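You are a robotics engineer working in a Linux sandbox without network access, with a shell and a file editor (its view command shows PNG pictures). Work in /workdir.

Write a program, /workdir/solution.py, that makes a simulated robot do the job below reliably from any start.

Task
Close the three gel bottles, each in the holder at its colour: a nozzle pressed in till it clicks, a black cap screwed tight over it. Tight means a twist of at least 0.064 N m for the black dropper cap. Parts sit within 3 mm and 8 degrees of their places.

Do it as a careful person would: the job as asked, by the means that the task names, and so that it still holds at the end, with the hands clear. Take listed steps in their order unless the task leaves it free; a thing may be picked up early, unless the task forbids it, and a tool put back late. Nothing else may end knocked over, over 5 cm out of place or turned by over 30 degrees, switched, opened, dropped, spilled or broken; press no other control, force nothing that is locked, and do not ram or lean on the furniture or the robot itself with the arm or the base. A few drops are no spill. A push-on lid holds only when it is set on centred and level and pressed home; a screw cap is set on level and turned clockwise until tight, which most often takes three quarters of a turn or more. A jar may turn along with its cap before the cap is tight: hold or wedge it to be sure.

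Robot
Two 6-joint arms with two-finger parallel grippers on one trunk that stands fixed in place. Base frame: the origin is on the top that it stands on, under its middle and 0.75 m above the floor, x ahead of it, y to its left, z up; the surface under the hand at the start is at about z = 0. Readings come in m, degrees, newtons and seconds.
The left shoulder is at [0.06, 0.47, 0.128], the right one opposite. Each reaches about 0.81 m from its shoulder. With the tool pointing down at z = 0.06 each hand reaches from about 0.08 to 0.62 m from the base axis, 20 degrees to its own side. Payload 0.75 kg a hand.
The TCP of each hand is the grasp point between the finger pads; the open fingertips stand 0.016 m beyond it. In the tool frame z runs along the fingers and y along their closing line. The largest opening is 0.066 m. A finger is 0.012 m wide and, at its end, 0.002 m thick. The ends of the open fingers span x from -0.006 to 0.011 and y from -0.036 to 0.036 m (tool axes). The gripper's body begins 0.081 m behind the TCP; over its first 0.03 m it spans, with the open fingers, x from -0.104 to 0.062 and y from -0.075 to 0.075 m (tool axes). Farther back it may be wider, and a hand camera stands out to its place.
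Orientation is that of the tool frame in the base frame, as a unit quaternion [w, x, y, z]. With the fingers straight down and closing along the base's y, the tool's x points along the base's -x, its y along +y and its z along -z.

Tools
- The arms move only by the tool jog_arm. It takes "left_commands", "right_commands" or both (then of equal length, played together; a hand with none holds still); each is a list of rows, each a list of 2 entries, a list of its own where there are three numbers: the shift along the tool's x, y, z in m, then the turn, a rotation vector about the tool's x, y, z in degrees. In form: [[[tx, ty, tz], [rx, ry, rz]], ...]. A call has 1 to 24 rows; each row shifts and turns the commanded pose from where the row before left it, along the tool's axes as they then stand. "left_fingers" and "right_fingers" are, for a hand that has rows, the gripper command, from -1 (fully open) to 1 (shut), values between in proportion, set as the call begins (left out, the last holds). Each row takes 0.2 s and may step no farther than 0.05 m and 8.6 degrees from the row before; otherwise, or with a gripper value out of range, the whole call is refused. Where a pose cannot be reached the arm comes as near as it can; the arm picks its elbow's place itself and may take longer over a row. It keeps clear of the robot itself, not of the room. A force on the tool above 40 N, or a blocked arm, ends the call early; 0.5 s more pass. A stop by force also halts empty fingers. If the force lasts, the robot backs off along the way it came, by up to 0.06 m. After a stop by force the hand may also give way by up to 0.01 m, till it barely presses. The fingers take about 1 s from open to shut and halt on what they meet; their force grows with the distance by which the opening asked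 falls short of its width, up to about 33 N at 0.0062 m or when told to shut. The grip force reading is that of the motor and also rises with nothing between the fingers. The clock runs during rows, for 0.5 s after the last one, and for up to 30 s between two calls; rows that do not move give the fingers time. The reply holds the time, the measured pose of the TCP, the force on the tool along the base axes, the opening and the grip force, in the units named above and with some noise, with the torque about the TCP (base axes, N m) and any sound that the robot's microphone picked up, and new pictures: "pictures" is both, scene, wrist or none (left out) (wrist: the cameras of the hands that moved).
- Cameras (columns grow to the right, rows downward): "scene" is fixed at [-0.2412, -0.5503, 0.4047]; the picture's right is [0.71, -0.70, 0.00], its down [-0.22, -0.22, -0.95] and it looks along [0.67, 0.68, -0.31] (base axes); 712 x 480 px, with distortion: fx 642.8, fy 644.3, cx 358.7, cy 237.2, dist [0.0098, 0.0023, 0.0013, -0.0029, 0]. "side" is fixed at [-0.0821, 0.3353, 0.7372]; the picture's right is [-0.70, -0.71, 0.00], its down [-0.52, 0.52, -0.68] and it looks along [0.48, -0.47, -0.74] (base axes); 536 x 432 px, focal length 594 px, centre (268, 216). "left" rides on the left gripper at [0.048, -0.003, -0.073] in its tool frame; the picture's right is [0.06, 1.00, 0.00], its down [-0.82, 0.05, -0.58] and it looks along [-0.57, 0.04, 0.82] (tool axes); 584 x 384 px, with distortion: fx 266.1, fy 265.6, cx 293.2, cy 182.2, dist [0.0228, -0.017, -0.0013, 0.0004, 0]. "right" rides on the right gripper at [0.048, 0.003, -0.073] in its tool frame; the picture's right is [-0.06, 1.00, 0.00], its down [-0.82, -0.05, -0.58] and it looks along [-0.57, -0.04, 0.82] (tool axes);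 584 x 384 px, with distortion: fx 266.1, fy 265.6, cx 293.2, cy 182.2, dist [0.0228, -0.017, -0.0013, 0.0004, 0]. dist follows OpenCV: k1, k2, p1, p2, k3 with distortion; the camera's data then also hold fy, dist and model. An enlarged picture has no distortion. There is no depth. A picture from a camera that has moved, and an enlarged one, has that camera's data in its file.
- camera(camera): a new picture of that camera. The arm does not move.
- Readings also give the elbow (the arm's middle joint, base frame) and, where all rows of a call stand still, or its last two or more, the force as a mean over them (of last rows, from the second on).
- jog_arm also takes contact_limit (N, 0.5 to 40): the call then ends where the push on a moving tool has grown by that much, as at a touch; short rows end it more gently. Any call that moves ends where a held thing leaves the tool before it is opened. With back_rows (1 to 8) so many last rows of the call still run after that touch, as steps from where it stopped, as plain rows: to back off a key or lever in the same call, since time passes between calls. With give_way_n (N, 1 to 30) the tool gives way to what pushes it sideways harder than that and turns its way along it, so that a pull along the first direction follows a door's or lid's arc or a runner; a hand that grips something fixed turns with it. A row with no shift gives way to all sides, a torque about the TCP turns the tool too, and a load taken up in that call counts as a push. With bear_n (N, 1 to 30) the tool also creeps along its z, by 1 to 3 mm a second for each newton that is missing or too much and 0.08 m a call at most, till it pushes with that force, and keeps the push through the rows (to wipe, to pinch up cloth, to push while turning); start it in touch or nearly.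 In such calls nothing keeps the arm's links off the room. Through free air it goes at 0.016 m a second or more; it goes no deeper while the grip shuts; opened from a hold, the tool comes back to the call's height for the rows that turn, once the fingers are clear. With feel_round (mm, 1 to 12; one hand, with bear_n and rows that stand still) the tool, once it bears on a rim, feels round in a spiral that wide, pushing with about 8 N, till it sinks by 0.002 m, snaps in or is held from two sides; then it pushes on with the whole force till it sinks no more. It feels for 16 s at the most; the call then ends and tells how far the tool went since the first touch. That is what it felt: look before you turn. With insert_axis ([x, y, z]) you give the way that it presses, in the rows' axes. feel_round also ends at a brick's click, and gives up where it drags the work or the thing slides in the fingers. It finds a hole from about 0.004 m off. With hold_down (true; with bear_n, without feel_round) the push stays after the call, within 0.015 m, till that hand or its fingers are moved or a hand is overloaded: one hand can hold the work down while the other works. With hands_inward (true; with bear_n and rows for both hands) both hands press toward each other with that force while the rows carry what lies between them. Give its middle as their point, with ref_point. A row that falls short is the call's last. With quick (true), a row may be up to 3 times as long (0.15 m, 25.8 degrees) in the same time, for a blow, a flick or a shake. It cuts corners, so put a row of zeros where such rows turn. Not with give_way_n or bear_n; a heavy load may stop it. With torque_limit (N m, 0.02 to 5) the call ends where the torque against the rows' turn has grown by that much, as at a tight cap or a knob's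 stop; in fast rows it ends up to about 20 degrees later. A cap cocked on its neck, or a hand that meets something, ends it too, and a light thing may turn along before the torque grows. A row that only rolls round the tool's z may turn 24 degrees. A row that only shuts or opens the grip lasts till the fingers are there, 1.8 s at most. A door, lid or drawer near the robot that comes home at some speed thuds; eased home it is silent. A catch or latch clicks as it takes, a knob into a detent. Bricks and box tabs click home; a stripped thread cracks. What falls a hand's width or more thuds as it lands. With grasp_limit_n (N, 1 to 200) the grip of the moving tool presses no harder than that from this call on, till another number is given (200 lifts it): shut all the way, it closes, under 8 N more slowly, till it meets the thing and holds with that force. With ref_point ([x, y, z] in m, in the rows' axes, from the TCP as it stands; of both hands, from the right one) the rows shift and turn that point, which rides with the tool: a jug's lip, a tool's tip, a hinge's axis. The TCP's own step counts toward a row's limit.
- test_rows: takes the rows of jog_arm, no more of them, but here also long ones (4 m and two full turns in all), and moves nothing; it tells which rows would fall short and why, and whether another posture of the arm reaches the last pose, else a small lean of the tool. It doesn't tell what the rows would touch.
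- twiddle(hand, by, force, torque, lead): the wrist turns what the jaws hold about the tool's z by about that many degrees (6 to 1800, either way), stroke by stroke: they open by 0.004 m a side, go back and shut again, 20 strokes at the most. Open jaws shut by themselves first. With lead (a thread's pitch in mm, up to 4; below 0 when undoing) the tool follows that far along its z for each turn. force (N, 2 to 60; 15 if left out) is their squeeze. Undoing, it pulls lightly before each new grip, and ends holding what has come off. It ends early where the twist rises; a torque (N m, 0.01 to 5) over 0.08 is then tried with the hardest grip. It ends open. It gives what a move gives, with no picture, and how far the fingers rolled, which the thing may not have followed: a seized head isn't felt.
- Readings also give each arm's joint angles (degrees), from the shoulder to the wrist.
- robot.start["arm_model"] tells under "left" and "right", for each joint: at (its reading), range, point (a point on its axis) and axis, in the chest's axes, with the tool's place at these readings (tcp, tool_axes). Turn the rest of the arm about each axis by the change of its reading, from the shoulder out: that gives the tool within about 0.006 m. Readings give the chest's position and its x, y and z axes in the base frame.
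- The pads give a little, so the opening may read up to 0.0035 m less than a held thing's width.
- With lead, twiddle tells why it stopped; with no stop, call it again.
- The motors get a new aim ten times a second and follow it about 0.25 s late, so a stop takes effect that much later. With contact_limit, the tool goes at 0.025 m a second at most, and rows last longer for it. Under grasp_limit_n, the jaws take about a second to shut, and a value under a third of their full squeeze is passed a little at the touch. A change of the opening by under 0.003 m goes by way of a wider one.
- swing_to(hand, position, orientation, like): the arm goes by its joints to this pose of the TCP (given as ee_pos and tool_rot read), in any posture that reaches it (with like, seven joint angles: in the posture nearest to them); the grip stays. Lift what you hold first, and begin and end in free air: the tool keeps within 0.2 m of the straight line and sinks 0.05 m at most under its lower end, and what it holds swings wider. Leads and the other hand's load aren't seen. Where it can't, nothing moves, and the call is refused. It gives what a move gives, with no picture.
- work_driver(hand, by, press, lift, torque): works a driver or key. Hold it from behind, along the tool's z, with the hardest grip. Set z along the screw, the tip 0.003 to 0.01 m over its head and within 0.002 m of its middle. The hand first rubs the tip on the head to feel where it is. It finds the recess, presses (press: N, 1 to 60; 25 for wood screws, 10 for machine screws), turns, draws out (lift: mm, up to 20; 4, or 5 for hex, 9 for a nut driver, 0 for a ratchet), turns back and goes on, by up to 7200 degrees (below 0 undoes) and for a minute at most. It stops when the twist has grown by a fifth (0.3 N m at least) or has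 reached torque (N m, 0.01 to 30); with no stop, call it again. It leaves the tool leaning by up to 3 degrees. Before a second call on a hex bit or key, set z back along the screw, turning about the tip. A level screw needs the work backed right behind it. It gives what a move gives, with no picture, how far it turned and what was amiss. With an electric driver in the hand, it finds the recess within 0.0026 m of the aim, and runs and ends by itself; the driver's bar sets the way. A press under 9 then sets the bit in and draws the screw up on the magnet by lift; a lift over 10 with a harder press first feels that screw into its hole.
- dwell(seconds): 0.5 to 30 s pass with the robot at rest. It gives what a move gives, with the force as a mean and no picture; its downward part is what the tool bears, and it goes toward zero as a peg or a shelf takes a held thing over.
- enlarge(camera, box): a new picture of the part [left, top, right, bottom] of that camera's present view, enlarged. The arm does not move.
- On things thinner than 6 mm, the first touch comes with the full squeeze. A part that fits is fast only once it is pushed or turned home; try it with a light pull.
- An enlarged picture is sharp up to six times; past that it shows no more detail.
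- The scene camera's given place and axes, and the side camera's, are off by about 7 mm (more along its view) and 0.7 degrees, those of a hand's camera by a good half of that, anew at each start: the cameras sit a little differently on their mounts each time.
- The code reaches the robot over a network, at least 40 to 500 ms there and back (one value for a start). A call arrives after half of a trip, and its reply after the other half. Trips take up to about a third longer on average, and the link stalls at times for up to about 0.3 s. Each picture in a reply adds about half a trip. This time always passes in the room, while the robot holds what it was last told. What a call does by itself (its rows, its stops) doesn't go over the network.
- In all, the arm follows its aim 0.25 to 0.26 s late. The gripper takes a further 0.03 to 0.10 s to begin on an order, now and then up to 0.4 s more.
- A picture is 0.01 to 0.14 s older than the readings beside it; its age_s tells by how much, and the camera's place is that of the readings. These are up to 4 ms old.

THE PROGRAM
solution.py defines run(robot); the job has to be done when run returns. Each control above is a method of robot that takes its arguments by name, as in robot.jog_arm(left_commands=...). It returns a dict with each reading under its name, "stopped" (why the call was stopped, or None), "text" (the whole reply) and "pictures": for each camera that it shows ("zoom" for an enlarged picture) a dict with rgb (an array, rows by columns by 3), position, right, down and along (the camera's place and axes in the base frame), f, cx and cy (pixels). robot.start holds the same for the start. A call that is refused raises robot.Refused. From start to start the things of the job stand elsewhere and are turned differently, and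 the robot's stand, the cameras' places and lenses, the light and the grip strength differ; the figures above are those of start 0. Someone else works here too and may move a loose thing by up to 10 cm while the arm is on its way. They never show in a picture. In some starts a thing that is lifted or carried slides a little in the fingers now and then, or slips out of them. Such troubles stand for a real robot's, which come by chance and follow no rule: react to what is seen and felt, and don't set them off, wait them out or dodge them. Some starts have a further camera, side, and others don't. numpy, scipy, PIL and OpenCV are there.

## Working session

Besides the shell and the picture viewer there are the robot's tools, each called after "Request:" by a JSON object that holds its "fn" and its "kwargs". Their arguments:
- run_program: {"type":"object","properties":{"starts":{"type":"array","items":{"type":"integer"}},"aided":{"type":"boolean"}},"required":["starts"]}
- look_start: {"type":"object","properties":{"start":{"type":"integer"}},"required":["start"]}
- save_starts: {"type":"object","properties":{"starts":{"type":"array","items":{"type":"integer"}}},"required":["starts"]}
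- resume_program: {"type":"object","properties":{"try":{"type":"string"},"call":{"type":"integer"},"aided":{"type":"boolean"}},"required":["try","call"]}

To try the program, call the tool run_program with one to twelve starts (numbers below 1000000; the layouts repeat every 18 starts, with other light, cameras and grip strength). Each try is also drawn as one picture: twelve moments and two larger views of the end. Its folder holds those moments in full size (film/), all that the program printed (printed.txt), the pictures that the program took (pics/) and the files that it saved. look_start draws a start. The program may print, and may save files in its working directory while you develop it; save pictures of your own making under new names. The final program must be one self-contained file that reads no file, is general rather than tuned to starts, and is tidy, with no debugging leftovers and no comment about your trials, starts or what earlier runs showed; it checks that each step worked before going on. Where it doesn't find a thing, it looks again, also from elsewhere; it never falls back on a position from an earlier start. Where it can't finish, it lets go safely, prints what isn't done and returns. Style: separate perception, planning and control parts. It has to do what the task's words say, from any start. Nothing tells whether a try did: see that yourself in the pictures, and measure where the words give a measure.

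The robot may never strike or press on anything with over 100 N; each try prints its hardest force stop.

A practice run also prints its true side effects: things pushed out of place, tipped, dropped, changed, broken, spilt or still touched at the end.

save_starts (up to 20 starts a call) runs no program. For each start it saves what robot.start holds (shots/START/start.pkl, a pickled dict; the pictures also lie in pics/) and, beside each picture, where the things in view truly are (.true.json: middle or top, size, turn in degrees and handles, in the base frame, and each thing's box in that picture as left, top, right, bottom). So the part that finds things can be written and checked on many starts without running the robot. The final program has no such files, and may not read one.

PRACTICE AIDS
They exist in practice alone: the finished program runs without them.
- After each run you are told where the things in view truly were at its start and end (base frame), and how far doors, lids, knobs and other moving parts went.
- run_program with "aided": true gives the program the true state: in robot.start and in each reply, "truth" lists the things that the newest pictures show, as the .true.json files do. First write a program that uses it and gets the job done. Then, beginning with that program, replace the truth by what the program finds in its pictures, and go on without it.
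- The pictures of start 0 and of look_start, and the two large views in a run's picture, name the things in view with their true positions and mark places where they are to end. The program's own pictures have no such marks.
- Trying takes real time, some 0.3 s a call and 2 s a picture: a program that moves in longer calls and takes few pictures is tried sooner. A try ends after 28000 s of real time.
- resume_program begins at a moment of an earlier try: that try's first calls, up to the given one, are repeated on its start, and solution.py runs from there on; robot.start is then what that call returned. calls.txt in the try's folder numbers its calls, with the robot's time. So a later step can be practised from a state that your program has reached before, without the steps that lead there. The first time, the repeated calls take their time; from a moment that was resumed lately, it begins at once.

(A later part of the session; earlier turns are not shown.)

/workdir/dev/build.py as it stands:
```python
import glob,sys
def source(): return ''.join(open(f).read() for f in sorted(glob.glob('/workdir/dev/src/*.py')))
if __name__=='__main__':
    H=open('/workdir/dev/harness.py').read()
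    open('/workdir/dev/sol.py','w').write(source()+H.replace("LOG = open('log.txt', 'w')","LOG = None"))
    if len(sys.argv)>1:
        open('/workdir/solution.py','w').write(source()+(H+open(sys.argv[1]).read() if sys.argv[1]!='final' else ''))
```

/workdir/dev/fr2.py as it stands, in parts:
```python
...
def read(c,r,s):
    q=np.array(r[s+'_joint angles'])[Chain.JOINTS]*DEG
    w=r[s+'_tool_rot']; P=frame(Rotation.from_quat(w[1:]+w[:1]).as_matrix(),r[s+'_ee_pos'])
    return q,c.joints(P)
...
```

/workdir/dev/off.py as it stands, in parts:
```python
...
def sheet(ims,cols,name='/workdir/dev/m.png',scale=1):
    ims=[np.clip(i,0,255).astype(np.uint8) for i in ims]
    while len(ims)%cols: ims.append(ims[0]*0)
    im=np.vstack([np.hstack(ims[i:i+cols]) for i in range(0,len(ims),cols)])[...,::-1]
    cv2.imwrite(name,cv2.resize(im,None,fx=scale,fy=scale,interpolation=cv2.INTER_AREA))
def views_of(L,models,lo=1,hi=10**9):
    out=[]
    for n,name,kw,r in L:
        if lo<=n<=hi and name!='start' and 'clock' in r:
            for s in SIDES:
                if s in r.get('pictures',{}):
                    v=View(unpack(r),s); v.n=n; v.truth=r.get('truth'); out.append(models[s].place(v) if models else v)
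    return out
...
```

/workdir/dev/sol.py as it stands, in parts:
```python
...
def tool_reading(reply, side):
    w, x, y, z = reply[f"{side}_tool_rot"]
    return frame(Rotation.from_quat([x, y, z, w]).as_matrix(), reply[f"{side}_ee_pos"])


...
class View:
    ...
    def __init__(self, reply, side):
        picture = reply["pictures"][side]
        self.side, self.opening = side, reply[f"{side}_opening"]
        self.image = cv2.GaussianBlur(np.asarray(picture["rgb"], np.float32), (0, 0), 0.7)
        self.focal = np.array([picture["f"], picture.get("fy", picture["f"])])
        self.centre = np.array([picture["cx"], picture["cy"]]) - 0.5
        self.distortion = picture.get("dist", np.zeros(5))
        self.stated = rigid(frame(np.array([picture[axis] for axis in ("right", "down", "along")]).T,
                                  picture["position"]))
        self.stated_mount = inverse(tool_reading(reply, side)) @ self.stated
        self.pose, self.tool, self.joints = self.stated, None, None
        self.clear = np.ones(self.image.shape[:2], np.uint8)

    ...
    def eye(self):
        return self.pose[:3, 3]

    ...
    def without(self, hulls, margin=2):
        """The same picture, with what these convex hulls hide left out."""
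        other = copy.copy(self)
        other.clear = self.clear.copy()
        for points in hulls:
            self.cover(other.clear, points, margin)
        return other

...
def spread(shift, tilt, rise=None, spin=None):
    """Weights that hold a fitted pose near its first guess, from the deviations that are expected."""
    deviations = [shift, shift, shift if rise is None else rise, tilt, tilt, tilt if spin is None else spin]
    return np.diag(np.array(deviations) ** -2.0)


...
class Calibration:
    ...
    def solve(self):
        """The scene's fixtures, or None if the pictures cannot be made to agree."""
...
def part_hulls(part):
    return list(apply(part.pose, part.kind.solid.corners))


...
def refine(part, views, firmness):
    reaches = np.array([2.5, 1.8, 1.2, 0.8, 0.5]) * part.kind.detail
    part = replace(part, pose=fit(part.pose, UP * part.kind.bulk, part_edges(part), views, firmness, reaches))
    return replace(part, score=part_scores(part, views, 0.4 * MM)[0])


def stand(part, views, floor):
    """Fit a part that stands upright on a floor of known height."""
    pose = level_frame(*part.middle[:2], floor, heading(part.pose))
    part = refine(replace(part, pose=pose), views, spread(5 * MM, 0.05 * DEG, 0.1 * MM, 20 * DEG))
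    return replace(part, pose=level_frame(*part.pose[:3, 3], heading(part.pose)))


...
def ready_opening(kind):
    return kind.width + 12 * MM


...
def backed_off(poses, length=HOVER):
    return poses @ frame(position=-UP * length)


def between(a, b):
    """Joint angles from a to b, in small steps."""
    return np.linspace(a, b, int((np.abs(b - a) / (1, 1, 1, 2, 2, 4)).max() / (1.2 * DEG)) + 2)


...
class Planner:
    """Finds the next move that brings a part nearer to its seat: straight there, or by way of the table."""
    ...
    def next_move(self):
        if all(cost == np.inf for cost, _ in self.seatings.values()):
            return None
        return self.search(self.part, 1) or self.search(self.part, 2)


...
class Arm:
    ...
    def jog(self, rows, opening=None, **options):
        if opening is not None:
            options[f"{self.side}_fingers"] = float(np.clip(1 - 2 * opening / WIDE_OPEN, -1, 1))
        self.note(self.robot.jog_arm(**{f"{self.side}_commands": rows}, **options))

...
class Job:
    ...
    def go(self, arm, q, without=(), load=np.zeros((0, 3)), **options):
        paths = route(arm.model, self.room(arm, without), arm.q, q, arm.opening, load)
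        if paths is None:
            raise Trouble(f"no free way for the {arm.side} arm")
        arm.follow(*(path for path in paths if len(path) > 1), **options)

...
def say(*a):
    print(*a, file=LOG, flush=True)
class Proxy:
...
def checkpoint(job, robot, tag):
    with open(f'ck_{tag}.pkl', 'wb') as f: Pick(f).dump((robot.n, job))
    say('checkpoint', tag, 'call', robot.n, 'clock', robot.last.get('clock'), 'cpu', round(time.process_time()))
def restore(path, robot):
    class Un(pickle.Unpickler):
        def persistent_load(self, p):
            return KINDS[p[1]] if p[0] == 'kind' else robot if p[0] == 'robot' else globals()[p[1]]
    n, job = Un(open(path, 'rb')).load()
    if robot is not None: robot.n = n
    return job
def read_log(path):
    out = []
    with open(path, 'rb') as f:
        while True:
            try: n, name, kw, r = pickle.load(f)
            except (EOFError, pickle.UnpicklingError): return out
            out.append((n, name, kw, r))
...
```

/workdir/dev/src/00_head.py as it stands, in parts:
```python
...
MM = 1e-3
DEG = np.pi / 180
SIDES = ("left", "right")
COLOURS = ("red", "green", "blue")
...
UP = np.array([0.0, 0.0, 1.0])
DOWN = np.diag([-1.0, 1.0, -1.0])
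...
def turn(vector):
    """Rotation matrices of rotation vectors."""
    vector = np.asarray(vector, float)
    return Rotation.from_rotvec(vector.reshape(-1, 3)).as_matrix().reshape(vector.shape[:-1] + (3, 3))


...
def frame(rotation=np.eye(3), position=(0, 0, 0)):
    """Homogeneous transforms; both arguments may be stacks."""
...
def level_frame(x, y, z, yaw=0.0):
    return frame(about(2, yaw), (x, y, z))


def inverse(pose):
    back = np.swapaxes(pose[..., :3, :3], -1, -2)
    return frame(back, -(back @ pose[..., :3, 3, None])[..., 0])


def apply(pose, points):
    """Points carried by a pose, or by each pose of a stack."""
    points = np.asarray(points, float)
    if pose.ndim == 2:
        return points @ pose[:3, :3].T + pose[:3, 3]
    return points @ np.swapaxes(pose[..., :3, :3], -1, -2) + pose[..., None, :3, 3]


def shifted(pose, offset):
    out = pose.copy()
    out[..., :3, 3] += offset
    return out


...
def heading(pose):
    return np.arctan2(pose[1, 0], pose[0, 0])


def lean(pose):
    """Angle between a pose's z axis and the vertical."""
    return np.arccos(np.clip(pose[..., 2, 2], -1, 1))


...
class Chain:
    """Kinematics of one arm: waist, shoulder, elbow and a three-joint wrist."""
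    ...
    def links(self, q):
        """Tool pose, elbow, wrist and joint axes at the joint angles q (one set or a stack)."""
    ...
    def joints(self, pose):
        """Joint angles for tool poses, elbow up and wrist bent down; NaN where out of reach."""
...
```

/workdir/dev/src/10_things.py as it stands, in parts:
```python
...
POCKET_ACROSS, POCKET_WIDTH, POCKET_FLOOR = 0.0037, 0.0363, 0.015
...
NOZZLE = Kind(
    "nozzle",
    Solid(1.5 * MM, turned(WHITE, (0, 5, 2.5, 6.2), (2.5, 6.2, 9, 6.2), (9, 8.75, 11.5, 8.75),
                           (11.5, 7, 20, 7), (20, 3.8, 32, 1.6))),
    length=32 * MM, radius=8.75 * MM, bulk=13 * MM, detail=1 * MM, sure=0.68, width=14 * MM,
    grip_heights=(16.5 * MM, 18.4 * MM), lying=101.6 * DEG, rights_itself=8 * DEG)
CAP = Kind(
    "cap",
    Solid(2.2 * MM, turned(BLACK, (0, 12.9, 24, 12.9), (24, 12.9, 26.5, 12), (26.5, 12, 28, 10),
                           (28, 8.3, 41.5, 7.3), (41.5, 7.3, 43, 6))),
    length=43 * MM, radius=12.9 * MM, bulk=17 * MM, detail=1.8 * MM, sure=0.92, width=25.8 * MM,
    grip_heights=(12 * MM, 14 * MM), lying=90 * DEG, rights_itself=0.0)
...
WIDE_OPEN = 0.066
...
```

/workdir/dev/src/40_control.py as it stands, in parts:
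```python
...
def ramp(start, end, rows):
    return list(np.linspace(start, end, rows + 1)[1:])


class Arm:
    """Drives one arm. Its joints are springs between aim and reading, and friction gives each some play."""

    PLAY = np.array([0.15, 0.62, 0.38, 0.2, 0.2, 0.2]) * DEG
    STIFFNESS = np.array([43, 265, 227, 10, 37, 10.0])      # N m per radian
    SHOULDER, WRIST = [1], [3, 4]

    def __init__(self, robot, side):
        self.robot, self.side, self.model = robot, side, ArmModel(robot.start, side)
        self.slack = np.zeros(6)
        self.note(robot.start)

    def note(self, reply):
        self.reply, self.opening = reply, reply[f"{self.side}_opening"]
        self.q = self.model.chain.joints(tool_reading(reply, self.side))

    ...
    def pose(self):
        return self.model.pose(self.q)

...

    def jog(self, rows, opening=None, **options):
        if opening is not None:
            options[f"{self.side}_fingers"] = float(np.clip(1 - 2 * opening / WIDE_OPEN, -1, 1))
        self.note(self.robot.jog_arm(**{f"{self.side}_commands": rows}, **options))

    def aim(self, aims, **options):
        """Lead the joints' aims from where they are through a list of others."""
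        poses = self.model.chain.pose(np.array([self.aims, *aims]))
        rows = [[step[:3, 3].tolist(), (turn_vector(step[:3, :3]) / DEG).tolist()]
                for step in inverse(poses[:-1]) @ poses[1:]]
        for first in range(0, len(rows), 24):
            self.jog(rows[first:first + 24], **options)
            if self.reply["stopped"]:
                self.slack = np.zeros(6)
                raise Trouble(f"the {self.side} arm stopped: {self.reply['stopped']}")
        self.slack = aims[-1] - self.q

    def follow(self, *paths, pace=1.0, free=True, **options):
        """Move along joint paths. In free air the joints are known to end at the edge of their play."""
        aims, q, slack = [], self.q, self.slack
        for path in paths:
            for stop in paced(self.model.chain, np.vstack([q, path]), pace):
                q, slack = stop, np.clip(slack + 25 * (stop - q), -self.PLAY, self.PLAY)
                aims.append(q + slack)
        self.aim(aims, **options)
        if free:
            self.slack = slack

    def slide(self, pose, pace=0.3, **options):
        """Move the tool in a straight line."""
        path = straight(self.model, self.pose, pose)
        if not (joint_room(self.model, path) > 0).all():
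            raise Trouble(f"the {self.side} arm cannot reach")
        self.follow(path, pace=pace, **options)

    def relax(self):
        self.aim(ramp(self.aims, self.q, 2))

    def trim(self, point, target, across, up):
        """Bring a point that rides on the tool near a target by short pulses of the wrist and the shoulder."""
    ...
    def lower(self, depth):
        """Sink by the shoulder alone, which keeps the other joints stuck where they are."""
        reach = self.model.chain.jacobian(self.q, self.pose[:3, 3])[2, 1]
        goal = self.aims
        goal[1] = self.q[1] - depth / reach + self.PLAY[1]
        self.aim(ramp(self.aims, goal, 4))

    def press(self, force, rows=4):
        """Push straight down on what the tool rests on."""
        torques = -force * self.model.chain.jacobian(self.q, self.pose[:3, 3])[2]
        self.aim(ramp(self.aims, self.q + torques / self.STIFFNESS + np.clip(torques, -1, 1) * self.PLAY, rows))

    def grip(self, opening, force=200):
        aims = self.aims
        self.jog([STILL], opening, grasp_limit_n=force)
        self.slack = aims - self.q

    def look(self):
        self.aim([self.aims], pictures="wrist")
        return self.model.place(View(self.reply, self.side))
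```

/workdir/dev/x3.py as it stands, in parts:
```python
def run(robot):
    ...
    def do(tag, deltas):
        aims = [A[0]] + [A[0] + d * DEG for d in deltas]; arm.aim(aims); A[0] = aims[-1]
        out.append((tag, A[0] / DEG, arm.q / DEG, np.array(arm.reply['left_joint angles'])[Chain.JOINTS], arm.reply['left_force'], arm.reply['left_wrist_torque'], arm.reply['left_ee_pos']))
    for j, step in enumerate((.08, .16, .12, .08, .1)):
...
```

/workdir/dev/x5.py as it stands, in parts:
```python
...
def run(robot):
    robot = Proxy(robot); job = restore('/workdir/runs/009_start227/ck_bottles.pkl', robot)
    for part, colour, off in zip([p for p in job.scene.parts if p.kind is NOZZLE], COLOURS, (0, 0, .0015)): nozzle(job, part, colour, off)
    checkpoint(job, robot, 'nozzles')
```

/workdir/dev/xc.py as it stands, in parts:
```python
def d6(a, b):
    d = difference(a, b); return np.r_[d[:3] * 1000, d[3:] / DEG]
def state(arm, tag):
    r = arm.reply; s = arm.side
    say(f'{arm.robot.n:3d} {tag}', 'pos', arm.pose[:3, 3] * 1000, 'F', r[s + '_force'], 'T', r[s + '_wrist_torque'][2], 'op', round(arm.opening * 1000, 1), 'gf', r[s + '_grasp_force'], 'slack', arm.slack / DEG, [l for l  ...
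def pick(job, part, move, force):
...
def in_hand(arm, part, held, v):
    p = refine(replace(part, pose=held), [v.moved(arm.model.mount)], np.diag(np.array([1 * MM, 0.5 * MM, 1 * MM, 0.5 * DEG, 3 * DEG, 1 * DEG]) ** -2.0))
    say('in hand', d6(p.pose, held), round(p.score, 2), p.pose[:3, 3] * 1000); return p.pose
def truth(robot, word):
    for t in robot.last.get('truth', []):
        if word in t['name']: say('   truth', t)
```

```bash
cd /workdir; d=$(ls -d runs/* | tail -1); echo $d; cat $d/log.txt
```

```text
runs/013_start227
nozzle right 3.8666078492152334 True
hover refit [-0.54 -0.36  0.02  0.    0.   12.25] 0.811962836632809
slide err [ 0.03 -2.52 -2.45 -0.44  0.34 -0.12] 171
near refit [0.28 0.3  0.04 0.   0.   6.25] 0.6946736106544597
trim err [ 0.57 -0.29 -1.15  0.78 -0.2  -6.5 ] 176
177 shut pos [390.39  -0.34  40.23] F [-6.3, -8.3, 0.2] T 0.02 op 15.8 gf 28.6 slack [ 0.02 -0.07  0.13  0.11 -0.19  0.02] []
in hand [0. 0. 0. 0. 0. 0.] 0.0 [ 2.83  0.   26.92]
in hand [0. 0. 0. 0. 0. 0.] 0.0 [ 2.83  0.   26.92]
bottle [ 0.14 -0.11 -0.01  0.    0.   -1.05] 0.8014757899947784
in hand [0. 0. 0. 0. 0. 0.] 0.0 [ 2.83  0.   26.92]
bottle [ 0.    0.07  0.01  0.    0.   -1.01] 0.6842826285385146
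    foot [ 0.7   0.17 15.12] lean 0.8
191 lower pos [236.5   29.7  118.34] F [-1.3, -3.0, 0.7] T -0.04 op 15.8 gf 29.0 slack [ 0.08  0.84  0.33  0.14  0.04 -0.02] []
    foot [1.6  0.75 9.43] lean 1.0
192 press 2 pos [235.9   29.4  117.22] F [-3.2, -7.2, 0.5] T -0.02 op 15.8 gf 28.8 slack [-0.02  0.74  0.37 -0.14 -0.12 -0.02] []
    foot [0.93 0.35 8.32] lean 1.3
193 press 4 pos [235.61  28.6  116.32] F [-2.3, -4.2, 2.6] T 0.04 op 15.8 gf 29.1 slack [-0.03  1.08  0.51 -0.05 -0.07 -0.34] []
    foot [ 0.63 -0.55  7.43] lean 1.5
194 press 6 pos [235.31  28.51 115.03] F [0.5, 2.5, 7.3] T -0.03 op 15.8 gf 29.1 slack [-0.09  1.19  0.78 -0.03 -0.01  0.16] []
    foot [ 0.4  -0.75  6.15] lean 1.7
195 press 9 pos [235.12  28.32 113.54] F [1.1, 5.8, 11.0] T 0.02 op 15.8 gf 29.0 slack [-0.04  1.63  0.8  -0.19  0.16 -0.39] []
    foot [ 0.21 -0.97  4.66] lean 1.8
196 press 12 pos [235.02  28.14 112.38] F [-0.9, 1.2, 13.7] T -0.02 op 15.8 gf 28.8 slack [-0.15  1.98  1.08  0.07  0.1  -0.42] []
    foot [ 0.27 -1.23  3.5 ] lean 1.9
197 press 16 pos [234.63  27.56 108.38] F [-0.6, 0.4, 14.1] T 0.03 op 15.8 gf 29.1 slack [-0.08  2.27  1.12 -0.14  0.24 -0.08] ['heard: snap']
    foot [-0.09 -1.98 -0.48] lean 2.3
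198 press 20 pos [234.72  27.97 108.  ] F [-2.1, -3.9, 19.3] T 0.03 op 15.8 gf 28.9 slack [-0.06  2.79  1.99 -0.16 -0.14 -0.22] []
    foot [ 0.07 -1.59 -0.87] lean 2.4
199 press 25 pos [234.31  28.28 107.63] F [1.5, 5.7, 30.0] T 0.03 op 15.8 gf 29.5 slack [-0.17  3.44  2.24  0.   -0.11 -0.18] []
    foot [-0.19 -1.31 -1.23] lean 2.5
in hand [0. 0. 0. 0. 0. 0.] 0.0 [ 2.83  0.   26.92]
201 relax pos [234.79  29.57 112.84] F [-5.2, -12.3, -3.9] T 0.0 op 15.8 gf 28.6 slack [ 0.01 -0.15  1.26 -0.01 -0.95 -0.1 ] []
    foot [0.33 0.   3.97] lean 2.5
202 open pos [236.39  29.78 113.28] F [-4.0, -7.4, -2.4] T -0.02 op 25.9 gf 0.1 slack [ 0.07 -0.1   1.26  0.23 -0.74  0.06] []
placed [-0.11  0.06  1.2   1.23 -0.87  0.25] 0.5860246015265029
   truth {'name': 'dropper nozzle', 'centre': [0.387, 0.046, 0.028], 'size': [0.018, 0.018, 0.032], 'yaw': -90.0, 'tilt': 0, 'foot_top_z': [0.012, 0.044]}
   truth {'name': 'dropper nozzle', 'centre': [0.231, 0.026, 0.098], 'size': [0.018, 0.018, 0.032], 'yaw': -109.0, 'tilt': 1, 'foot_top_z': [0.082, 0.114]}
   truth {'name': 'dropper nozzle', 'centre': [0.433, -0.054, 0.025], 'size': [0.018, 0.018, 0.032], 'yaw': 118.0, 'tilt': 0, 'foot_top_z': [0.009, 0.041]}
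nozzle left 1.877313782350286 True
hover refit [-0.38 -0.06  0.02  0.    0.   15.58] 0.8060634341197087
slide err [-1.66  2.14 -2.32  0.31  0.29 -0.43] 210
near refit [ 0.04 -0.34  0.01  0.    0.   -4.81] 0.7283802885934113
trim err [-0.56 -0.06  0.79 -0.43 -0.04  6.08] 218
219 shut pos [390.62  43.95  41.09] F [-0.6, 1.5, -0.2] T 0.01 op 12.3 gf 28.4 slack [ 0.03  0.03  0.03 -0.2  -0.09 -0.28] []
in hand [0. 0. 0. 0. 0. 0.] 0.0 [ 2.21  0.   28.87]
in hand [0. 0. 0. 0. 0. 0.] 0.0 [ 2.21  0.   28.87]
bottle [ 0.5  -1.18 -0.01  0.    0.    1.13] 0.9024641161163557
in hand [0. 0. 0. 0. 0. 0.] 0.0 [ 2.21  0.   28.87]
bottle [-0.01 -0.33  0.    0.    0.    0.73] 0.9069809586120938
    foot [ 0.27 -1.04 12.77] lean 0.6
233 lower pos [174.21  34.89 118.61] F [-1.8, 7.5, 1.6] T -0.02 op 12.3 gf 28.9 slack [-0.09  0.97 -0.22  0.26  0.08 -0.23] []
    foot [0.01 1.2  7.77] lean 0.8
234 press 2 pos [174.31  35.   118.21] F [-1.6, 5.0, 4.3] T 0.03 op 12.3 gf 29.0 slack [ 0.01  0.64  0.46  0.01 -0.14  0.01] []
    foot [0.09 1.39 7.37] lean 1.0
235 press 4 pos [174.31  34.99 117.11] F [-0.6, -1.8, 6.7] T 0.01 op 12.3 gf 28.6 slack [-0.11  1.02  0.44  0.24  0.31 -0.01] []
    foot [0.22 1.37 6.26] lean 0.9
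236 press 6 pos [174.21  35.09 116.6 ] F [-0.7, 0.3, 8.2] T 0.0 op 12.3 gf 29.3 slack [-0.01  1.2   0.72  0.02  0.1   0.09] []
    foot [0.13 1.47 5.76] lean 0.9
237 press 9 pos [173.9   35.29 115.5 ] F [-0.5, 1.7, 12.5] T 0.02 op 12.3 gf 29.0 slack [-0.03  1.39  0.99  0.04 -0.   -0.04] []
    foot [-0.19  1.75  4.66] lean 1.0
238 press 12 pos [174.1   35.79 112.18] F [2.3, -5.5, 13.2] T 0.02 op 12.3 gf 28.7 slack [0.04 1.6  0.9  0.05 0.38 0.04] ['heard: snap']
    foot [-0.01  2.33  1.35] lean 1.2
239 press 16 pos [173.7   35.7  111.48] F [1.2, -5.3, 20.6] T -0.03 op 12.3 gf 30.3 slack [-0.09  2.09  1.54  0.15 -0.02 -0.05] []
    foot [-0.38  2.28  0.65] lean 1.3
240 press 20 pos [173.7   35.9  110.78] F [0.3, -2.2, 24.8] T 0.01 op 12.3 gf 28.6 slack [ 0.04  2.51  1.78  0.03 -0.03  0.06] []
    foot [-0.43  2.52 -0.05] lean 1.4
241 press 25 pos [173.6   35.99 110.58] F [2.1, -3.0, 32.8] T -0.04 op 12.3 gf 28.4 slack [-0.04  3.11  2.05  0.18  0.09 -0.07] []
    foot [-0.48  2.58 -0.25] lean 1.3
in hand [0. 0. 0. 0. 0. 0.] 0.0 [ 2.21  0.   28.87]
243 relax pos [173.8   35.99 110.88] F [0.5, -3.9, 0.9] T 0.01 op 12.3 gf 29.0 slack [ 0.04  0.    0.06  0.   -0.06  0.04] []
    foot [-0.28  2.58  0.05] lean 1.3
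244 open pos [174.1   36.39 111.18] F [1.5, -3.6, -0.8] T 0.0 op 26.6 gf 0.0 slack [ 0.05  0.13 -0.08  0.08  0.04  0.03] []
placed [-0.33  1.51  0.97 -0.99  0.67  0.14] 0.5282752987667105
   truth {'name': 'dropper nozzle', 'centre': [0.17, 0.038, 0.098], 'size': [0.018, 0.018, 0.032], 'yaw': -118.0, 'tilt': 0, 'foot_top_z': [0.082, 0.114]}
   truth {'name': 'dropper nozzle', 'centre': [0.231, 0.027, 0.098], 'size': [0.018, 0.018, 0.032], 'yaw': -109.0, 'tilt': 1, 'foot_top_z': [0.082, 0.114]}
   truth {'name': 'dropper nozzle', 'centre': [0.433, -0.054, 0.025], 'size': [0.018, 0.018, 0.032], 'yaw': 118.0, 'tilt': 0, 'foot_top_z': [0.009, 0.041]}
nozzle right 1.6514979336956586 True
hover refit [-0.57  0.22  0.01  0.    0.    1.83] 0.5270190756131948
slide err [-2.75  0.47 -8.93 -0.62  0.66  0.05] 252
near refit [-0.52 -0.92  0.    0.    0.   -8.48] 0.38757262309149887
trim err [-0.38 -0.13 -0.91 -0.7  -0.22  8.72] 258
259 shut pos [435.77 -53.58  37.48] F [-4.4, -3.6, 0.1] T -0.02 op 15.9 gf 28.6 slack [-0.01  0.21 -0.2  -0.08 -0.19  0.01] []
in hand [0. 0. 0. 0. 0. 0.] 0.0 [ 1.96  0.   27.2 ]
in hand [0. 0. 0. 0. 0. 0.] 0.0 [ 1.96  0.   27.2 ]
bottle [-0.74 -0.68 -0.03  0.    0.    0.2 ] 0.7627230512146733
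in hand [0. 0. 0. 0. 0. 0.] 0.0 [ 1.96  0.   27.2 ]
bottle [ 0.13  0.39  0.01  0.    0.   -0.59] 0.5859710653039741
```

```bash
cd /workdir; cat > dev/t.py <<'E'
from off import *
job=restore('runs/009_start227/ck_bottles.pkl',None); L=read_log('runs/013_start227/log.pkl'); V=views_of(L,job.models)
print([v.n for v in V])
ims=[]
for v in V[:6]+V[7:10]+V[-6:]:
    im=v.image.copy(); e=cv2.Canny(v.clear*255,10,100)>0; im[e]=(0,255,255); cv2.putText(im,str(v.n),(130,60),0,.7,(255,0,0),2); ims.append(im[30:330,120:470])
sheet(ims,5)
for n,name,kw,r in L[-22:]:
    s='right'
    if s+'_commands' in kw: print(n,len(kw[s+'_commands']),r[s+'_ee_pos'],r[s+'_force'],r[s+'_opening'],r[s+'_joint angles'],r['stopped'],[l for l in r['text'].split('\n') if 'heard' in l])
E
OMP_NUM_THREADS=1 python3 dev/t.py
```

```text
[169, 172, 179, 181, 183, 200, 204, 208, 211, 221, 223, 225, 242, 246, 250, 253, 261, 263, 265]
249 21 [0.4399, -0.0572, 0.0844] [-7.8, -8.6, -0.4] 0.066 [46.9, 49.5, 0.0, 39.4, 1.2, 92.8, -2.0] None []
250 1 [0.4399, -0.0571, 0.084] [-10.9, -11.5, -1.0] 0.066 [46.9, 49.5, 0.0, 39.3, 1.2, 92.8, -2.0] None []
251 1 [0.4405, -0.0567, 0.083] [-11.5, -12.0, -2.1] 0.0256 [46.9, 50.1, 0.0, 38.4, 1.2, 93.3, -2.2] None []
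252 7 [0.4328, -0.0539, 0.0282] [8.6, 9.8, 1.2] 0.0256 [47.4, 50.0, 0.0, 49.2, 2.0, 82.5, -3.4] None []
253 1 [0.4327, -0.0539, 0.0281] [7.7, 9.5, 1.0] 0.0256 [47.4, 49.9, 0.0, 49.2, 2.0, 82.4, -3.4] None []
254 2 [0.432, -0.0549, 0.0282] [-2.5, -2.6, -2.5] 0.0256 [47.4, 49.9, 0.0, 49.2, 2.0, 82.8, -3.4] None []
255 6 [0.4345, -0.0553, 0.0395] [8.8, 10.2, -0.6] 0.0256 [47.4, 49.1, 0.0, 48.7, 1.3, 83.4, -3.5] None []
256 6 [0.4351, -0.0562, 0.0387] [-0.9, -1.7, -2.7] 0.0256 [47.4, 49.0, 0.0, 48.9, 1.1, 83.3, -3.5] None []
257 6 [0.4339, -0.057, 0.0363] [-2.4, -1.3, -3.8] 0.0256 [47.4, 49.0, 0.0, 49.3, 1.2, 83.2, -3.5] None []
258 6 [0.4349, -0.0557, 0.0361] [4.3, 5.9, -2.4] 0.0256 [47.4, 49.0, 0.0, 49.5, 1.2, 82.5, -3.5] None []
259 1 [0.4342, -0.0561, 0.0373] [-4.4, -3.6, 0.1] 0.0159 [47.4, 49.0, 0.0, 49.3, 1.2, 83.0, -3.5] None []
260 8 [0.4341, -0.0564, 0.0917] [7.8, 7.8, -0.9] 0.0159 [47.4, 47.7, 0.0, 41.3, 1.4, 92.2, -3.6] None []
261 1 [0.4342, -0.0565, 0.092] [7.2, 8.4, -1.5] 0.0159 [47.4, 47.6, 0.0, 41.3, 1.4, 92.2, -3.6] None []
262 12 [0.2944, 0.0156, 0.1594] [5.9, 12.5, 0.3] 0.0159 [64.2, 41.8, 0.0, 39.1, 0.2, 99.6, -8.6] None []
263 1 [0.2943, 0.0156, 0.1597] [5.3, 12.2, 1.2] 0.0159 [64.2, 41.8, 0.0, 39.1, 0.2, 99.6, -8.6] None []
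264 6 [0.2968, 0.0153, 0.1358] [5.0, 9.4, 13.1] 0.0027 [63.5, 39.7, 0.0, 47.6, 1.2, 92.0, -8.8] None []
265 1 [0.2967, 0.0153, 0.1358] [3.8, 6.3, 11.7] 0.0027 [63.5, 39.6, 0.0, 47.6, 1.3, 91.9, -8.8] None []
266 4 [0.2845, 0.0212, 0.1149] [-0.5, 1.1, -0.6] 0.0 [65.0, 42.3, 0.0, 46.8, 1.3, 92.6, -8.8] None []
267 2 [0.2913, 0.0177, 0.1119] [2.5, 6.4, 2.3] 0.0 [64.2, 42.6, 0.0, 46.9, 1.2, 92.6, -8.8] stopped in row 1 (right hand): the held thing left the tool; the commanded pose is now the measured one []
```

View /workdir/dev/m.png

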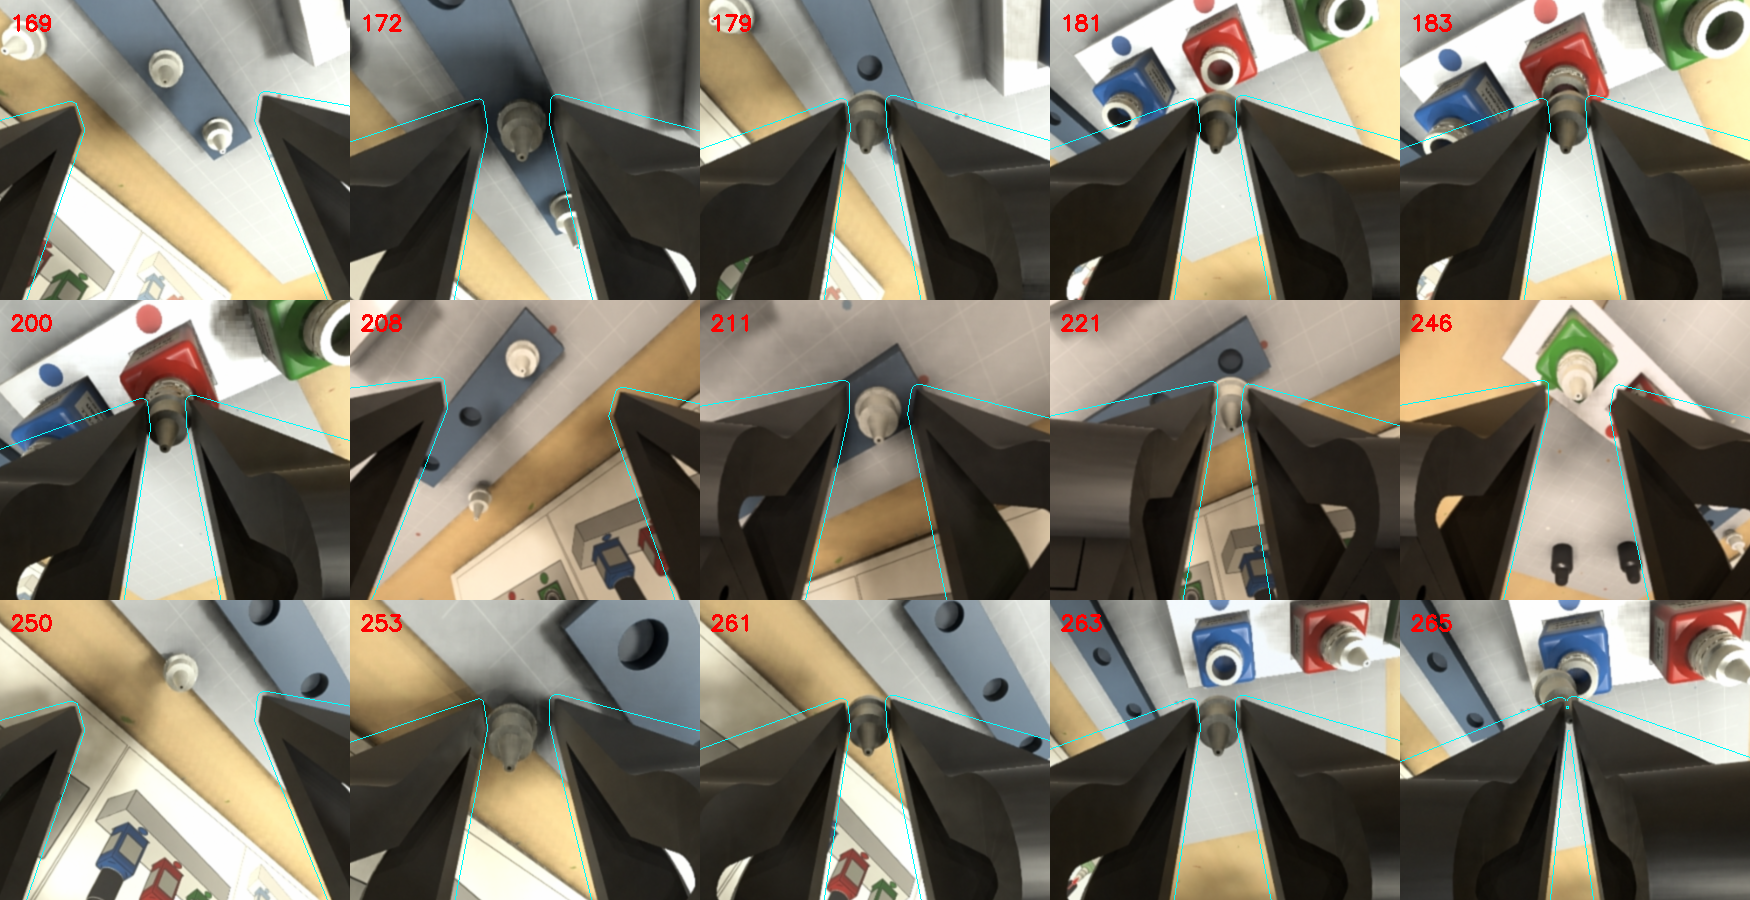

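```bash
cd /workdir; cat > dev/t_lag.py <<'E'
from off import *
from scipy.optimize import least_squares
chains=[['008_start227','009_start227','013_start227'],['008_start216']]+[[d[5:]] for d in sorted(glob.glob('runs/01[12]*'))]
rows=[]
for ci,ch in enumerate(chains):
    L=read_log(f'runs/{ch[0]}/log.pkl')
    for d in ch[1:]: L+=read_log(f'runs/{d}/log.pkl')[1:]
    for s in SIDES:
        c=Chain(L[0][3],s); P=tool_reading(L[0][3],s); A=[c.joints(P)]; qp=A[0]
        for n,name,kw,r in L[1:]:
            if s+'_commands' in kw:
                k=len(A)
                for t,w in kw[s+'_commands']: P=P@frame(turn(np.array(w)*DEG),t); A.append(c.joints(P))
                q=c.joints(tool_reading(r,s)); B=np.array(A[k-1:]); d=np.diff(B,axis=0); 
                if len(d)>=5 and not r['stopped']:
                    tool,el,wr,ax=c.links(q); load=.4*tool[:3,3]+.6*wr
                    lev=[np.cross(UP,load-p)@ax[j] for j,p in ((1,c.shoulder),(2,el))]
                    for j in range(5):
                        sg=np.sign(d[-2,j]); i=len(d)-1
                        while i>0 and d[i-1,j]*sg>=-1e-4: i-=1
                        if (B[-1,j]-B[i,j])*sg>3.5*DEG and d[-1,j]*sg>0: rows.append((ci*2+(s=='right'),j,sg,(B[-1,j]-q[j])/DEG,lev[0],lev[1],abs(d[-1,j])/DEG,abs(d[-3,j])/DEG))
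R=np.array(rows); R=R[np.isfinite(R).all(1)]
for j in range(5):
    D=R[R[:,1]==j]; ids=np.unique(D[:,0]); lev=D[:,5 if j==2 else 4]; l=lev-lev.mean()
    X=np.c_[D[:,2],D[:,2]*l,l,D[:,2]*(D[:,7]-D[:,7].mean()),D[:,:1]==ids]; b=np.linalg.lstsq(X,D[:,3],rcond=None)[0]
    print(j,len(D),'lever',lev.mean().round(2),lev.min().round(2),lev.max().round(2),'half',b[:2],'centre slope',b[2].round(2),'speed',b[3].round(3),D[:,7].mean().round(2),'res',(X@b-D[:,3]).std().round(2),'offs',b[4:])
E
OMP_NUM_THREADS=1 python3 dev/t_lag.py
```

```text
0 125 lever 0.38 0.19 0.58 half [ 0.12 -0.03] centre slope -0.04 speed 0.022 0.46 res 0.19 offs [-0.19  0.32 -0.28  0.27 -0.05 -0.38 -0.18 -0.11  0.61  0.05 -0.3   0.02 -0.18  0.45]
1 280 lever 0.36 0.1 0.58 half [0.62 1.12] centre slope -3.83 speed -0.074 0.44 res 0.28 offs [-0.44 -0.13  0.19 -0.19 -0.75 -0.46 -0.07 -0.09  0.18 -0.33 -0.56  0.06 -0.35 -0.03 -0.09  0.17 -0.27 -0.31]
2 424 lever 0.29 0.26 0.32 half [ 0.36 13.18] centre slope -4.64 speed -0.192 0.89 res 0.5 offs [ 0.39  0.37 -0.3  -0.25  0.66 -0.06 -0.03 -0.42  0.48 -0.18 -0.18  0.02 -0.12  0.6 ]
3 8 lever 0.3 0.1 0.44 half [ 0.49 -1.91] centre slope -1.83 speed 4.645 0.1 res 0.03 offs [ 0.29 -1.82 -0.46  0.22]
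4 377 lever 0.39 0.09 0.57 half [ 0.2  -0.04] centre slope -2.46 speed 0.042 0.91 res 0.31 offs [ 0.07  0.26 -0.37 -0.56 -0.03 -0.12 -0.25  0.49 -0.05  0.24 -0.19 -0.25  0.09 -0.64]
```

```bash
cd /workdir; cat > dev/t_lag.py <<'E'
from off import *
from scipy.optimize import least_squares
chains=[['008_start227','009_start227','013_start227'],['008_start216']]+[[d[5:]] for d in sorted(glob.glob('runs/01[12]*'))]
rows=[]; arms=0
for ci,ch in enumerate(chains):
    L=read_log(f'runs/{ch[0]}/log.pkl')
    for d in ch[1:]: L+=read_log(f'runs/{d}/log.pkl')[1:]
    for s in SIDES:
        c=Chain(L[0][3],s); P=frame(DOWN,L[0][3][s+'_ee_pos']); A=[c.joints(P)]; n0=len(rows)
        for n,name,kw,r in L[1:]:
            if s+'_commands' in kw:
                k=len(A)
                for t,w in kw[s+'_commands']: P=P@frame(turn(np.array(w)*DEG),t); A.append(c.joints(P))
                q=c.joints(tool_reading(r,s)); B=np.array(A[k-1:]); d=np.diff(B,axis=0); 
                if len(d)>=5 and not r['stopped'] and np.isfinite(B).all():
                    tool,el,wr,ax=c.links(q); load=.4*tool[:3,3]+.6*wr
                    lev=[np.cross(UP,load-p)@ax[j] for j,p in ((1,c.shoulder),(2,el))]
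                    S=np.array([(c.joints(shifted(P,e*1e-4))-B[-1])/1e-4 for e in np.eye(3)]).T*MM/DEG
                    for j in range(5):
                        sg=np.sign(d[-2,j]); i=len(d)-1
                        while i>0 and d[i-1,j]*sg>=-1e-4: i-=1
                        if (B[-1,j]-B[i,j])*sg>(3.5 if j!=3 else 1.5)*DEG and d[-1,j]*sg>0: rows.append((arms,j,sg,(B[-1,j]-q[j])/DEG,lev[0],lev[1],abs(d[-1,j])/DEG,abs(d[-3,j])/DEG,*S[j]))
        if len(rows)-n0>20: arms+=1
        else: del rows[n0:]
R=np.array(rows); X=np.zeros((len(R),30+3*arms))
for i,(a,j,sg,lag,l1,l2,v1,v3,*S) in enumerate(R):
    j=int(j); a=int(a); l=(l2-.29) if j==2 else (l1-.36)
    X[i,6*j:6*j+6]=sg,sg*l,1,l,sg*(v3-.5),sg*(l1-.36)*(j==2); X[i,30+3*a:33+3*a]=S
b=np.linalg.solve(X.T@X+np.diag(np.r_[np.full(30,1e-5),np.full(3*arms,.003)]),X.T@R[:,3]); res=X@b-R[:,3]
for j in range(5): print(j,(R[:,1]==j).sum(),'half,slope,centre,slope,speed,l1',b[6*j:6*j+6],res[R[:,1]==j].std().round(2))
print(b[30:].reshape(-1,3))
for j in (1,2):
  for lo,hi in ((0,.25),(.25,.35),(.35,.45),(.45,.52),(.52,.7)):
    m=(R[:,1]==j)&(R[:,4]>lo)&(R[:,4]<hi); y=R[:,3]-X[:,30:]@b[30:]
    print(j,lo,[(int((m&(R[:,2]==g)).sum()),y[m&(R[:,2]==g)].mean().round(2),y[m&(R[:,2]==g)].std().round(2)) for g in (1,-1) if (m&(R[:,2]==g)).any()])
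E
OMP_NUM_THREADS=1 python3 dev/t_lag.py | sed 's/np.float64//g'
```

```text
0 120 half,slope,centre,slope,speed,l1 [ 0.15 -0.26 -0.27  0.06  0.02  0.  ] 0.19
1 288 half,slope,centre,slope,speed,l1 [ 0.62  1.7  -0.5  -2.75  0.    0.  ] 0.23
2 414 half,slope,centre,slope,speed,l1 [ 0.39  2.29 -0.54 -6.17  0.09  0.2 ] 0.36
3 7 half,slope,centre,slope,speed,l1 [-0.06  0.49 -0.06  0.49 -0.99  0.  ] 0.13
4 369 half,slope,centre,slope,speed,l1 [ 0.18  0.37  0.12 -0.02  0.02  0.  ] 0.27
[[-1.86  0.69 -4.38]
 [-2.89  2.07 -5.98]
 [-4.45  1.82 -6.54]
 [-0.05  0.08 -6.27]
 [-2.2  -1.44 -6.13]
 [-1.58  1.83 -4.55]
 [-2.19 -0.95 -6.51]
 [-0.06  0.08 -6.61]
 [-2.67 -1.93 -8.18]
 [-0.02  1.12 -7.75]]
1 0 [(4, (0.42), (0.16)), (13, (-0.37), (0.18))]
1 0.25 [(38, (0.16), (0.19)), (67, (-0.91), (0.21))]
1 0.35 [(55, (0.09), (0.23)), (68, (-1.2), (0.24))]
1 0.45 [(19, (0.0), (0.27)), (4, (-1.67), (0.07))]
1 0.52 [(12, (-0.06), (0.43)), (8, (-1.92), (0.13))]
2 0 [(8, (-0.23), (0.17)), (4, (-1.05), (0.15))]
2 0.25 [(69, (-0.1), (0.21)), (38, (-1.02), (0.18))]
2 0.35 [(91, (-0.14), (0.3)), (89, (-1.01), (0.28))]
2 0.45 [(25, (-0.13), (0.39)), (44, (-1.05), (0.38))]
2 0.52 [(19, (-0.08), (0.56)), (27, (-1.16), (0.81))]
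```

```bash
cd /workdir; python3 - <<'E'
import re
p='/workdir/dev/src/40_control.py'; s=open(p).read()
s=s.replace('''    PLAY = np.array([0.15, 0.62, 0.38, 0.2, 0.2, 0.2]) * DEG
''','')
s=s.replace('''    def jog(self, rows''','''    def lever(self, q):
        return np.linalg.norm((self.model.chain.links(q)[2] - self.model.chain.shoulder)[:2])

    def sag(self, q):
        """How far the joints' aims lead them at the middle of their play."""
        return np.array([0, 0.5 - 2.75 * self.lever(q), -0.55, 0, 0.12, 0]) * DEG

    def play(self, q):
        return np.array([0.15, max(0.3, 1.7 * self.lever(q)), 0.42, 0.2, 0.2, 0.2]) * DEG

    def jog(self, rows''')
s=s.replace("poses = self.model.chain.pose(np.array([self.aims, *aims]))","poses = self.model.chain.pose(np.array([q + self.sag(q) for q in (self.aims, *aims)]))")
s=s.replace("self.slack = np.zeros(6)\n                raise","self.slack = -self.sag(self.q)\n                raise")
s=s.replace("-self.PLAY, self.PLAY)","-self.play(stop), self.play(stop))").replace("self.PLAY","self.play(self.q)")
open(p,'w').write(s)
p='/workdir/dev/src/10_things.py'; s=open(p).read()
s=s.replace("grip_heights=(16.5 * MM, 18.4 * MM)","grip_heights=(18.8 * MM, 18.4 * MM)")
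open(p,'w').write(s)
E
grep -n "PLAY\|play(" dev/src/40_control.py; python3 - <<'E'
import sys; sys.path.insert(0,'/workdir/dev')
from off import *
for n,name,kw,r in read_log('/workdir/runs/013_start227/log.pkl'):
    if n==197: print(r.keys(), r.get('heard'))
E
cat dev/xc.py - > dev/x6.py <<'E'
def nozzle(job, part, colour):
    bottle = job.seated[colour][0]; bottle.pose[2, 3] = POCKET_FLOOR
    move = Planner(job.models, job.scene, part, shifted(bottle.pose, UP * .067), [bottle], job.parked).next_move(); say(part, move.side, move.cost, move.last)
    arm, held = pick(job, part, move, 200)
    load = apply(held, NOZZLE.solid.corners[:, ::4].reshape(-1, 3))
    job.go(arm, arm.model.joints(shifted(move.target, UP * .04) @ inverse(held)), [part], load); say('go err', d6(arm.pose @ held, shifted(move.target, UP * .04)))
    v = arm.look(); part.pose = v.tool @ held
    b = stand(bottle, [v.without(part_hulls(part))], POCKET_FLOOR); say('bottle', d6(b.pose, bottle.pose), b.score); bottle.pose = b.pose
    T = frame(move.target[:3, :3], apply(bottle.pose, UP * (.067 + .013)))
    arm.slide(T @ inverse(held)); say('slide err', d6(arm.pose @ held, T))
    arm.trim(held[:3, 3], T[:3, 3], .5 * MM, 1.5 * MM); rel = lambda: say('    foot', (apply(arm.pose, held[:3, 3]) - apply(bottle.pose, UP * .067)) * 1000, 'lean', round(lean(arm.pose @ held) / DEG, 1), arm.robot.n); rel()
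    arm.lower(.007); rel()
    for f in (5, 12, 18, 22):
        arm.press(f); state(arm, f'press {f}'); rel()
        if 'snap' in arm.reply['text']: break
    arm.press(1); rel()
    arm.grip(ready_opening(NOZZLE))
    arm.slide(backed_off(arm.pose, .03)); part.pose = shifted(bottle.pose, UP * .067)
    arm.grip(WIDE_OPEN); job.seated[colour].append(part)
def cap(job, part, colour, mode):
    bottle = job.seated[colour][0]
    move = Planner(job.models, job.scene, part, shifted(bottle.pose, UP * .062), job.seated[colour], job.parked).next_move(); say(part, move.side, move.cost, move.last)
    arm, held = pick(job, part, move, 20)
    held = in_hand(arm, part, held, arm.look())
    load = apply(held, CAP.solid.corners[:, ::4].reshape(-1, 3))
    q = arm.model.joints(shifted(move.target, UP * .06) @ inverse(held))
    if mode != 1: q[5] = -arm.model.chain.sign * 160 * DEG
    move.target = shifted(level_frame(*move.target[:3, 3], heading(arm.model.pose(q) @ held)), 0)
    job.go(arm, q, [part], load)
    v = arm.look(); held = in_hand(arm, part, held, v); part.pose = v.tool @ held
    b = stand(bottle, [v.without(part_hulls(part) + part_hulls(job.seated[colour][1]))], POCKET_FLOOR); say('bottle', d6(b.pose, bottle.pose), b.score); bottle.pose = b.pose
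    T = frame(move.target[:3, :3], apply(bottle.pose, UP * (.062 + .028)))
    rel = lambda: say('    foot', (apply(arm.pose, held[:3, 3]) - apply(bottle.pose, UP * .062)) * 1000, 'lean', round(lean(arm.pose @ held) / DEG, 1), 'q6', round(arm.q[5] / DEG, 1), arm.robot.n)
    arm.slide(T @ inverse(held)); rel()
    arm.trim(held[:3, 3], T[:3, 3], .6 * MM, 2 * MM); rel()
    arm.slide(shifted(T, -UP * .008) @ inverse(held), pace=.1); rel()
    arm.trim(held[:3, 3], T[:3, 3] - UP * .008, .6 * MM, 2 * MM); rel()
    arm.lower(.007); rel()
    for f in (2, 3, 4, 4): arm.press(f); state(arm, f'press {f}'); rel()
    arm.look(); truth(arm.robot, 'cap')
    if mode == 1:
        r = arm.robot.twiddle(hand=arm.side, by=900, force=15, torque=.1, lead=3); arm.note(r); arm.slack = np.zeros(6); state(arm, 'twiddle'); rel()
    else:
        sign = arm.model.chain.sign
        for stroke in range(3):
            tight = False
            for k in range(16):
                g = arm.aims; g[5] += sign * 20 * DEG; arm.aim(ramp(arm.aims, g, 3))
                say(arm.robot.n, 'roll', round(arm.q[5] / DEG), 'lag', round(sign * arm.slack[5] / DEG, 2), 'T', arm.reply[arm.side + '_wrist_torque'][2], 'foot', (apply(arm.pose, held[:3, 3]) - apply(bottle.pose, UP * .062)) * 1000, arm.reply.get('heard', ''))
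                if k % 4 == 3: arm.press(3)
                if sign * arm.slack[5] > (1.2 if mode == 0 else 5) * DEG: tight = True; break
            arm.look(); truth(arm.robot, 'cap'); truth(arm.robot, 'holder')
            arm.relax(); arm.grip(ready_opening(CAP))
            if tight: break
            q = arm.q.copy(); q[5] = -sign * 160 * DEG; arm.follow(between(arm.q, q)); arm.grip(0, 20); arm.press(3)
    arm.slide(backed_off(arm.pose, .045)); part.pose = shifted(bottle.pose, UP * .062)
    p = refine(part, [arm.look()], spread(1 * MM, 2 * DEG, 4 * MM)); say('placed', d6(p.pose, part.pose), p.score); truth(arm.robot, 'cap')
    arm.grip(WIDE_OPEN); job.seated[colour].append(part)
def run(robot):
    robot = Proxy(robot); job = restore('/workdir/runs/009_start227/ck_bottles.pkl', robot)
    for part, colour in zip([p for p in job.scene.parts if p.kind is NOZZLE], COLOURS): nozzle(job, part, colour)
    checkpoint(job, robot, 'nozzles')
    for mode, (part, colour) in enumerate(zip([p for p in job.scene.parts if p.kind is CAP], COLOURS)): cap(job, part, colour, mode)
E
python3 dev/build.py dev/x6.py
```

```text
63:    def play(self, q):
88:                q, slack = stop, np.clip(slack + 25 * (stop - q), -self.play(stop), self.play(stop))
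120:            before, beyond = self.q, self.q + step + np.sign(step) * (self.play(self.q) + boost)
129:        goal[1] = self.q[1] - depth / reach + self.play(self.q)[1]
135:        self.aim(ramp(self.aims, self.q + torques / self.STIFFNESS + np.clip(torques, -1, 1) * self.play(self.q), rows))
dict_keys(['stopped', 'text', 'clock', 'left_ee_pos', 'left_tool_rot', 'left_force', 'left_wrist_torque', 'left_opening', 'left_grasp_force', 'left_joint angles', 'left_elbow', 'right_ee_pos', 'right_tool_rot', 'right_force', 'right_wrist_torque', 'right_opening', 'right_grasp_force', 'right_joint angles', 'right_elbow', "right joints allow a turn about the tool's z of", 'chest position', 'chest axes', 'heard', 'truth', 'pictures']) snap
```

Request:
{"fn": "resume_program", "kwargs": {"try": "009_start227", "call": 166, "aided": true}}

```text
start 227: the program crashed; ended at 820 s after 310 calls; force stops 0; side effects: dropper cap0 is still touched; picture: runs/014_start227/film.png
truly, at the start (base frame, m): bottle holder middle [0.23, 0.023, 0.022], turned -10.0 degrees; green gel bottle middle [0.408, 0.096, 0.047], turned 115.0 degrees; red gel bottle middle [0.186, 0.161, 0.047], turned -173.0 degrees; blue gel bottle middle [0.295, 0.203, 0.047], turned 135.0 degrees; dropper nozzle middle [0.387, 0.046, 0.028], turned -90.0 degrees; dropper nozzle middle [0.387, -0.002, 0.028], turned -90.0 degrees; dropper nozzle middle [0.433, -0.054, 0.025], turned 118.0 degrees; black dropper cap middle [0.113, -0.091, 0.022], turned 55.0 degrees; black dropper cap middle [0.279, -0.18, 0.031], turned 87.0 degrees; black dropper cap middle [0.347, -0.137, 0.031], turned -11.0 degrees; grey project board middle [0.307, -0.002, 0.011], turned -90.0 degrees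; leaflet middle [0.584, 0.027, 0.133], turned -90.0 degrees
truly, at the end (base frame, m): bottle holder middle [0.23, 0.016, 0.025], turned -14.0 degrees; green gel bottle middle [0.17, 0.032, 0.056], turned 166.0 degrees; red gel bottle middle [0.23, 0.017, 0.056], turned 164.0 degrees; blue gel bottle middle [0.288, 0.0, 0.058], turned 165.0 degrees; dropper nozzle middle [0.169, 0.028, 0.101], turned -132.0 degrees; dropper nozzle middle [0.229, 0.013, 0.101], turned -79.0 degrees; black dropper cap middle [0.282, -0.007, 0.103], turned -163.0 degrees; black dropper cap middle [0.169, 0.027, 0.107], turned -37.0 degrees; black dropper cap middle [0.229, 0.012, 0.102], turned 177.0 degrees; grey project board middle [0.307, -0.003, 0.011], turned -90.0 degrees; leaflet middle [0.584, 0.027, 0.133], turned -90.0 degrees
Traceback (most recent call last):
  File "solution.py", line 1699, in run
    for mode, (part, colour) in enumerate(zip([p for p in job.scene.parts if p.kind is CAP], COLOURS)): cap(job, part, colour, mode)
                                                                                                        ~~~^^^^^^^^^^^^^^^^^^^^^^^^^
  File "solution.py", line 1684, in cap
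    g = arm.aims; g[5] += sign * 20 * DEG; arm.aim(ramp(arm.aims, g, 3))
                                           ~~~~~~~^^^^^^^^^^^^^^^^^^^^^^
  File "solution.py", line 1427, in aim
    raise Trouble(f"the {self.side} arm stopped: {self.reply['stopped']}")
<run_path>.Trouble: the right arm stopped: stopped in row 1 (right hand): the held thing left the tool; the commanded pose is now the measured one
```

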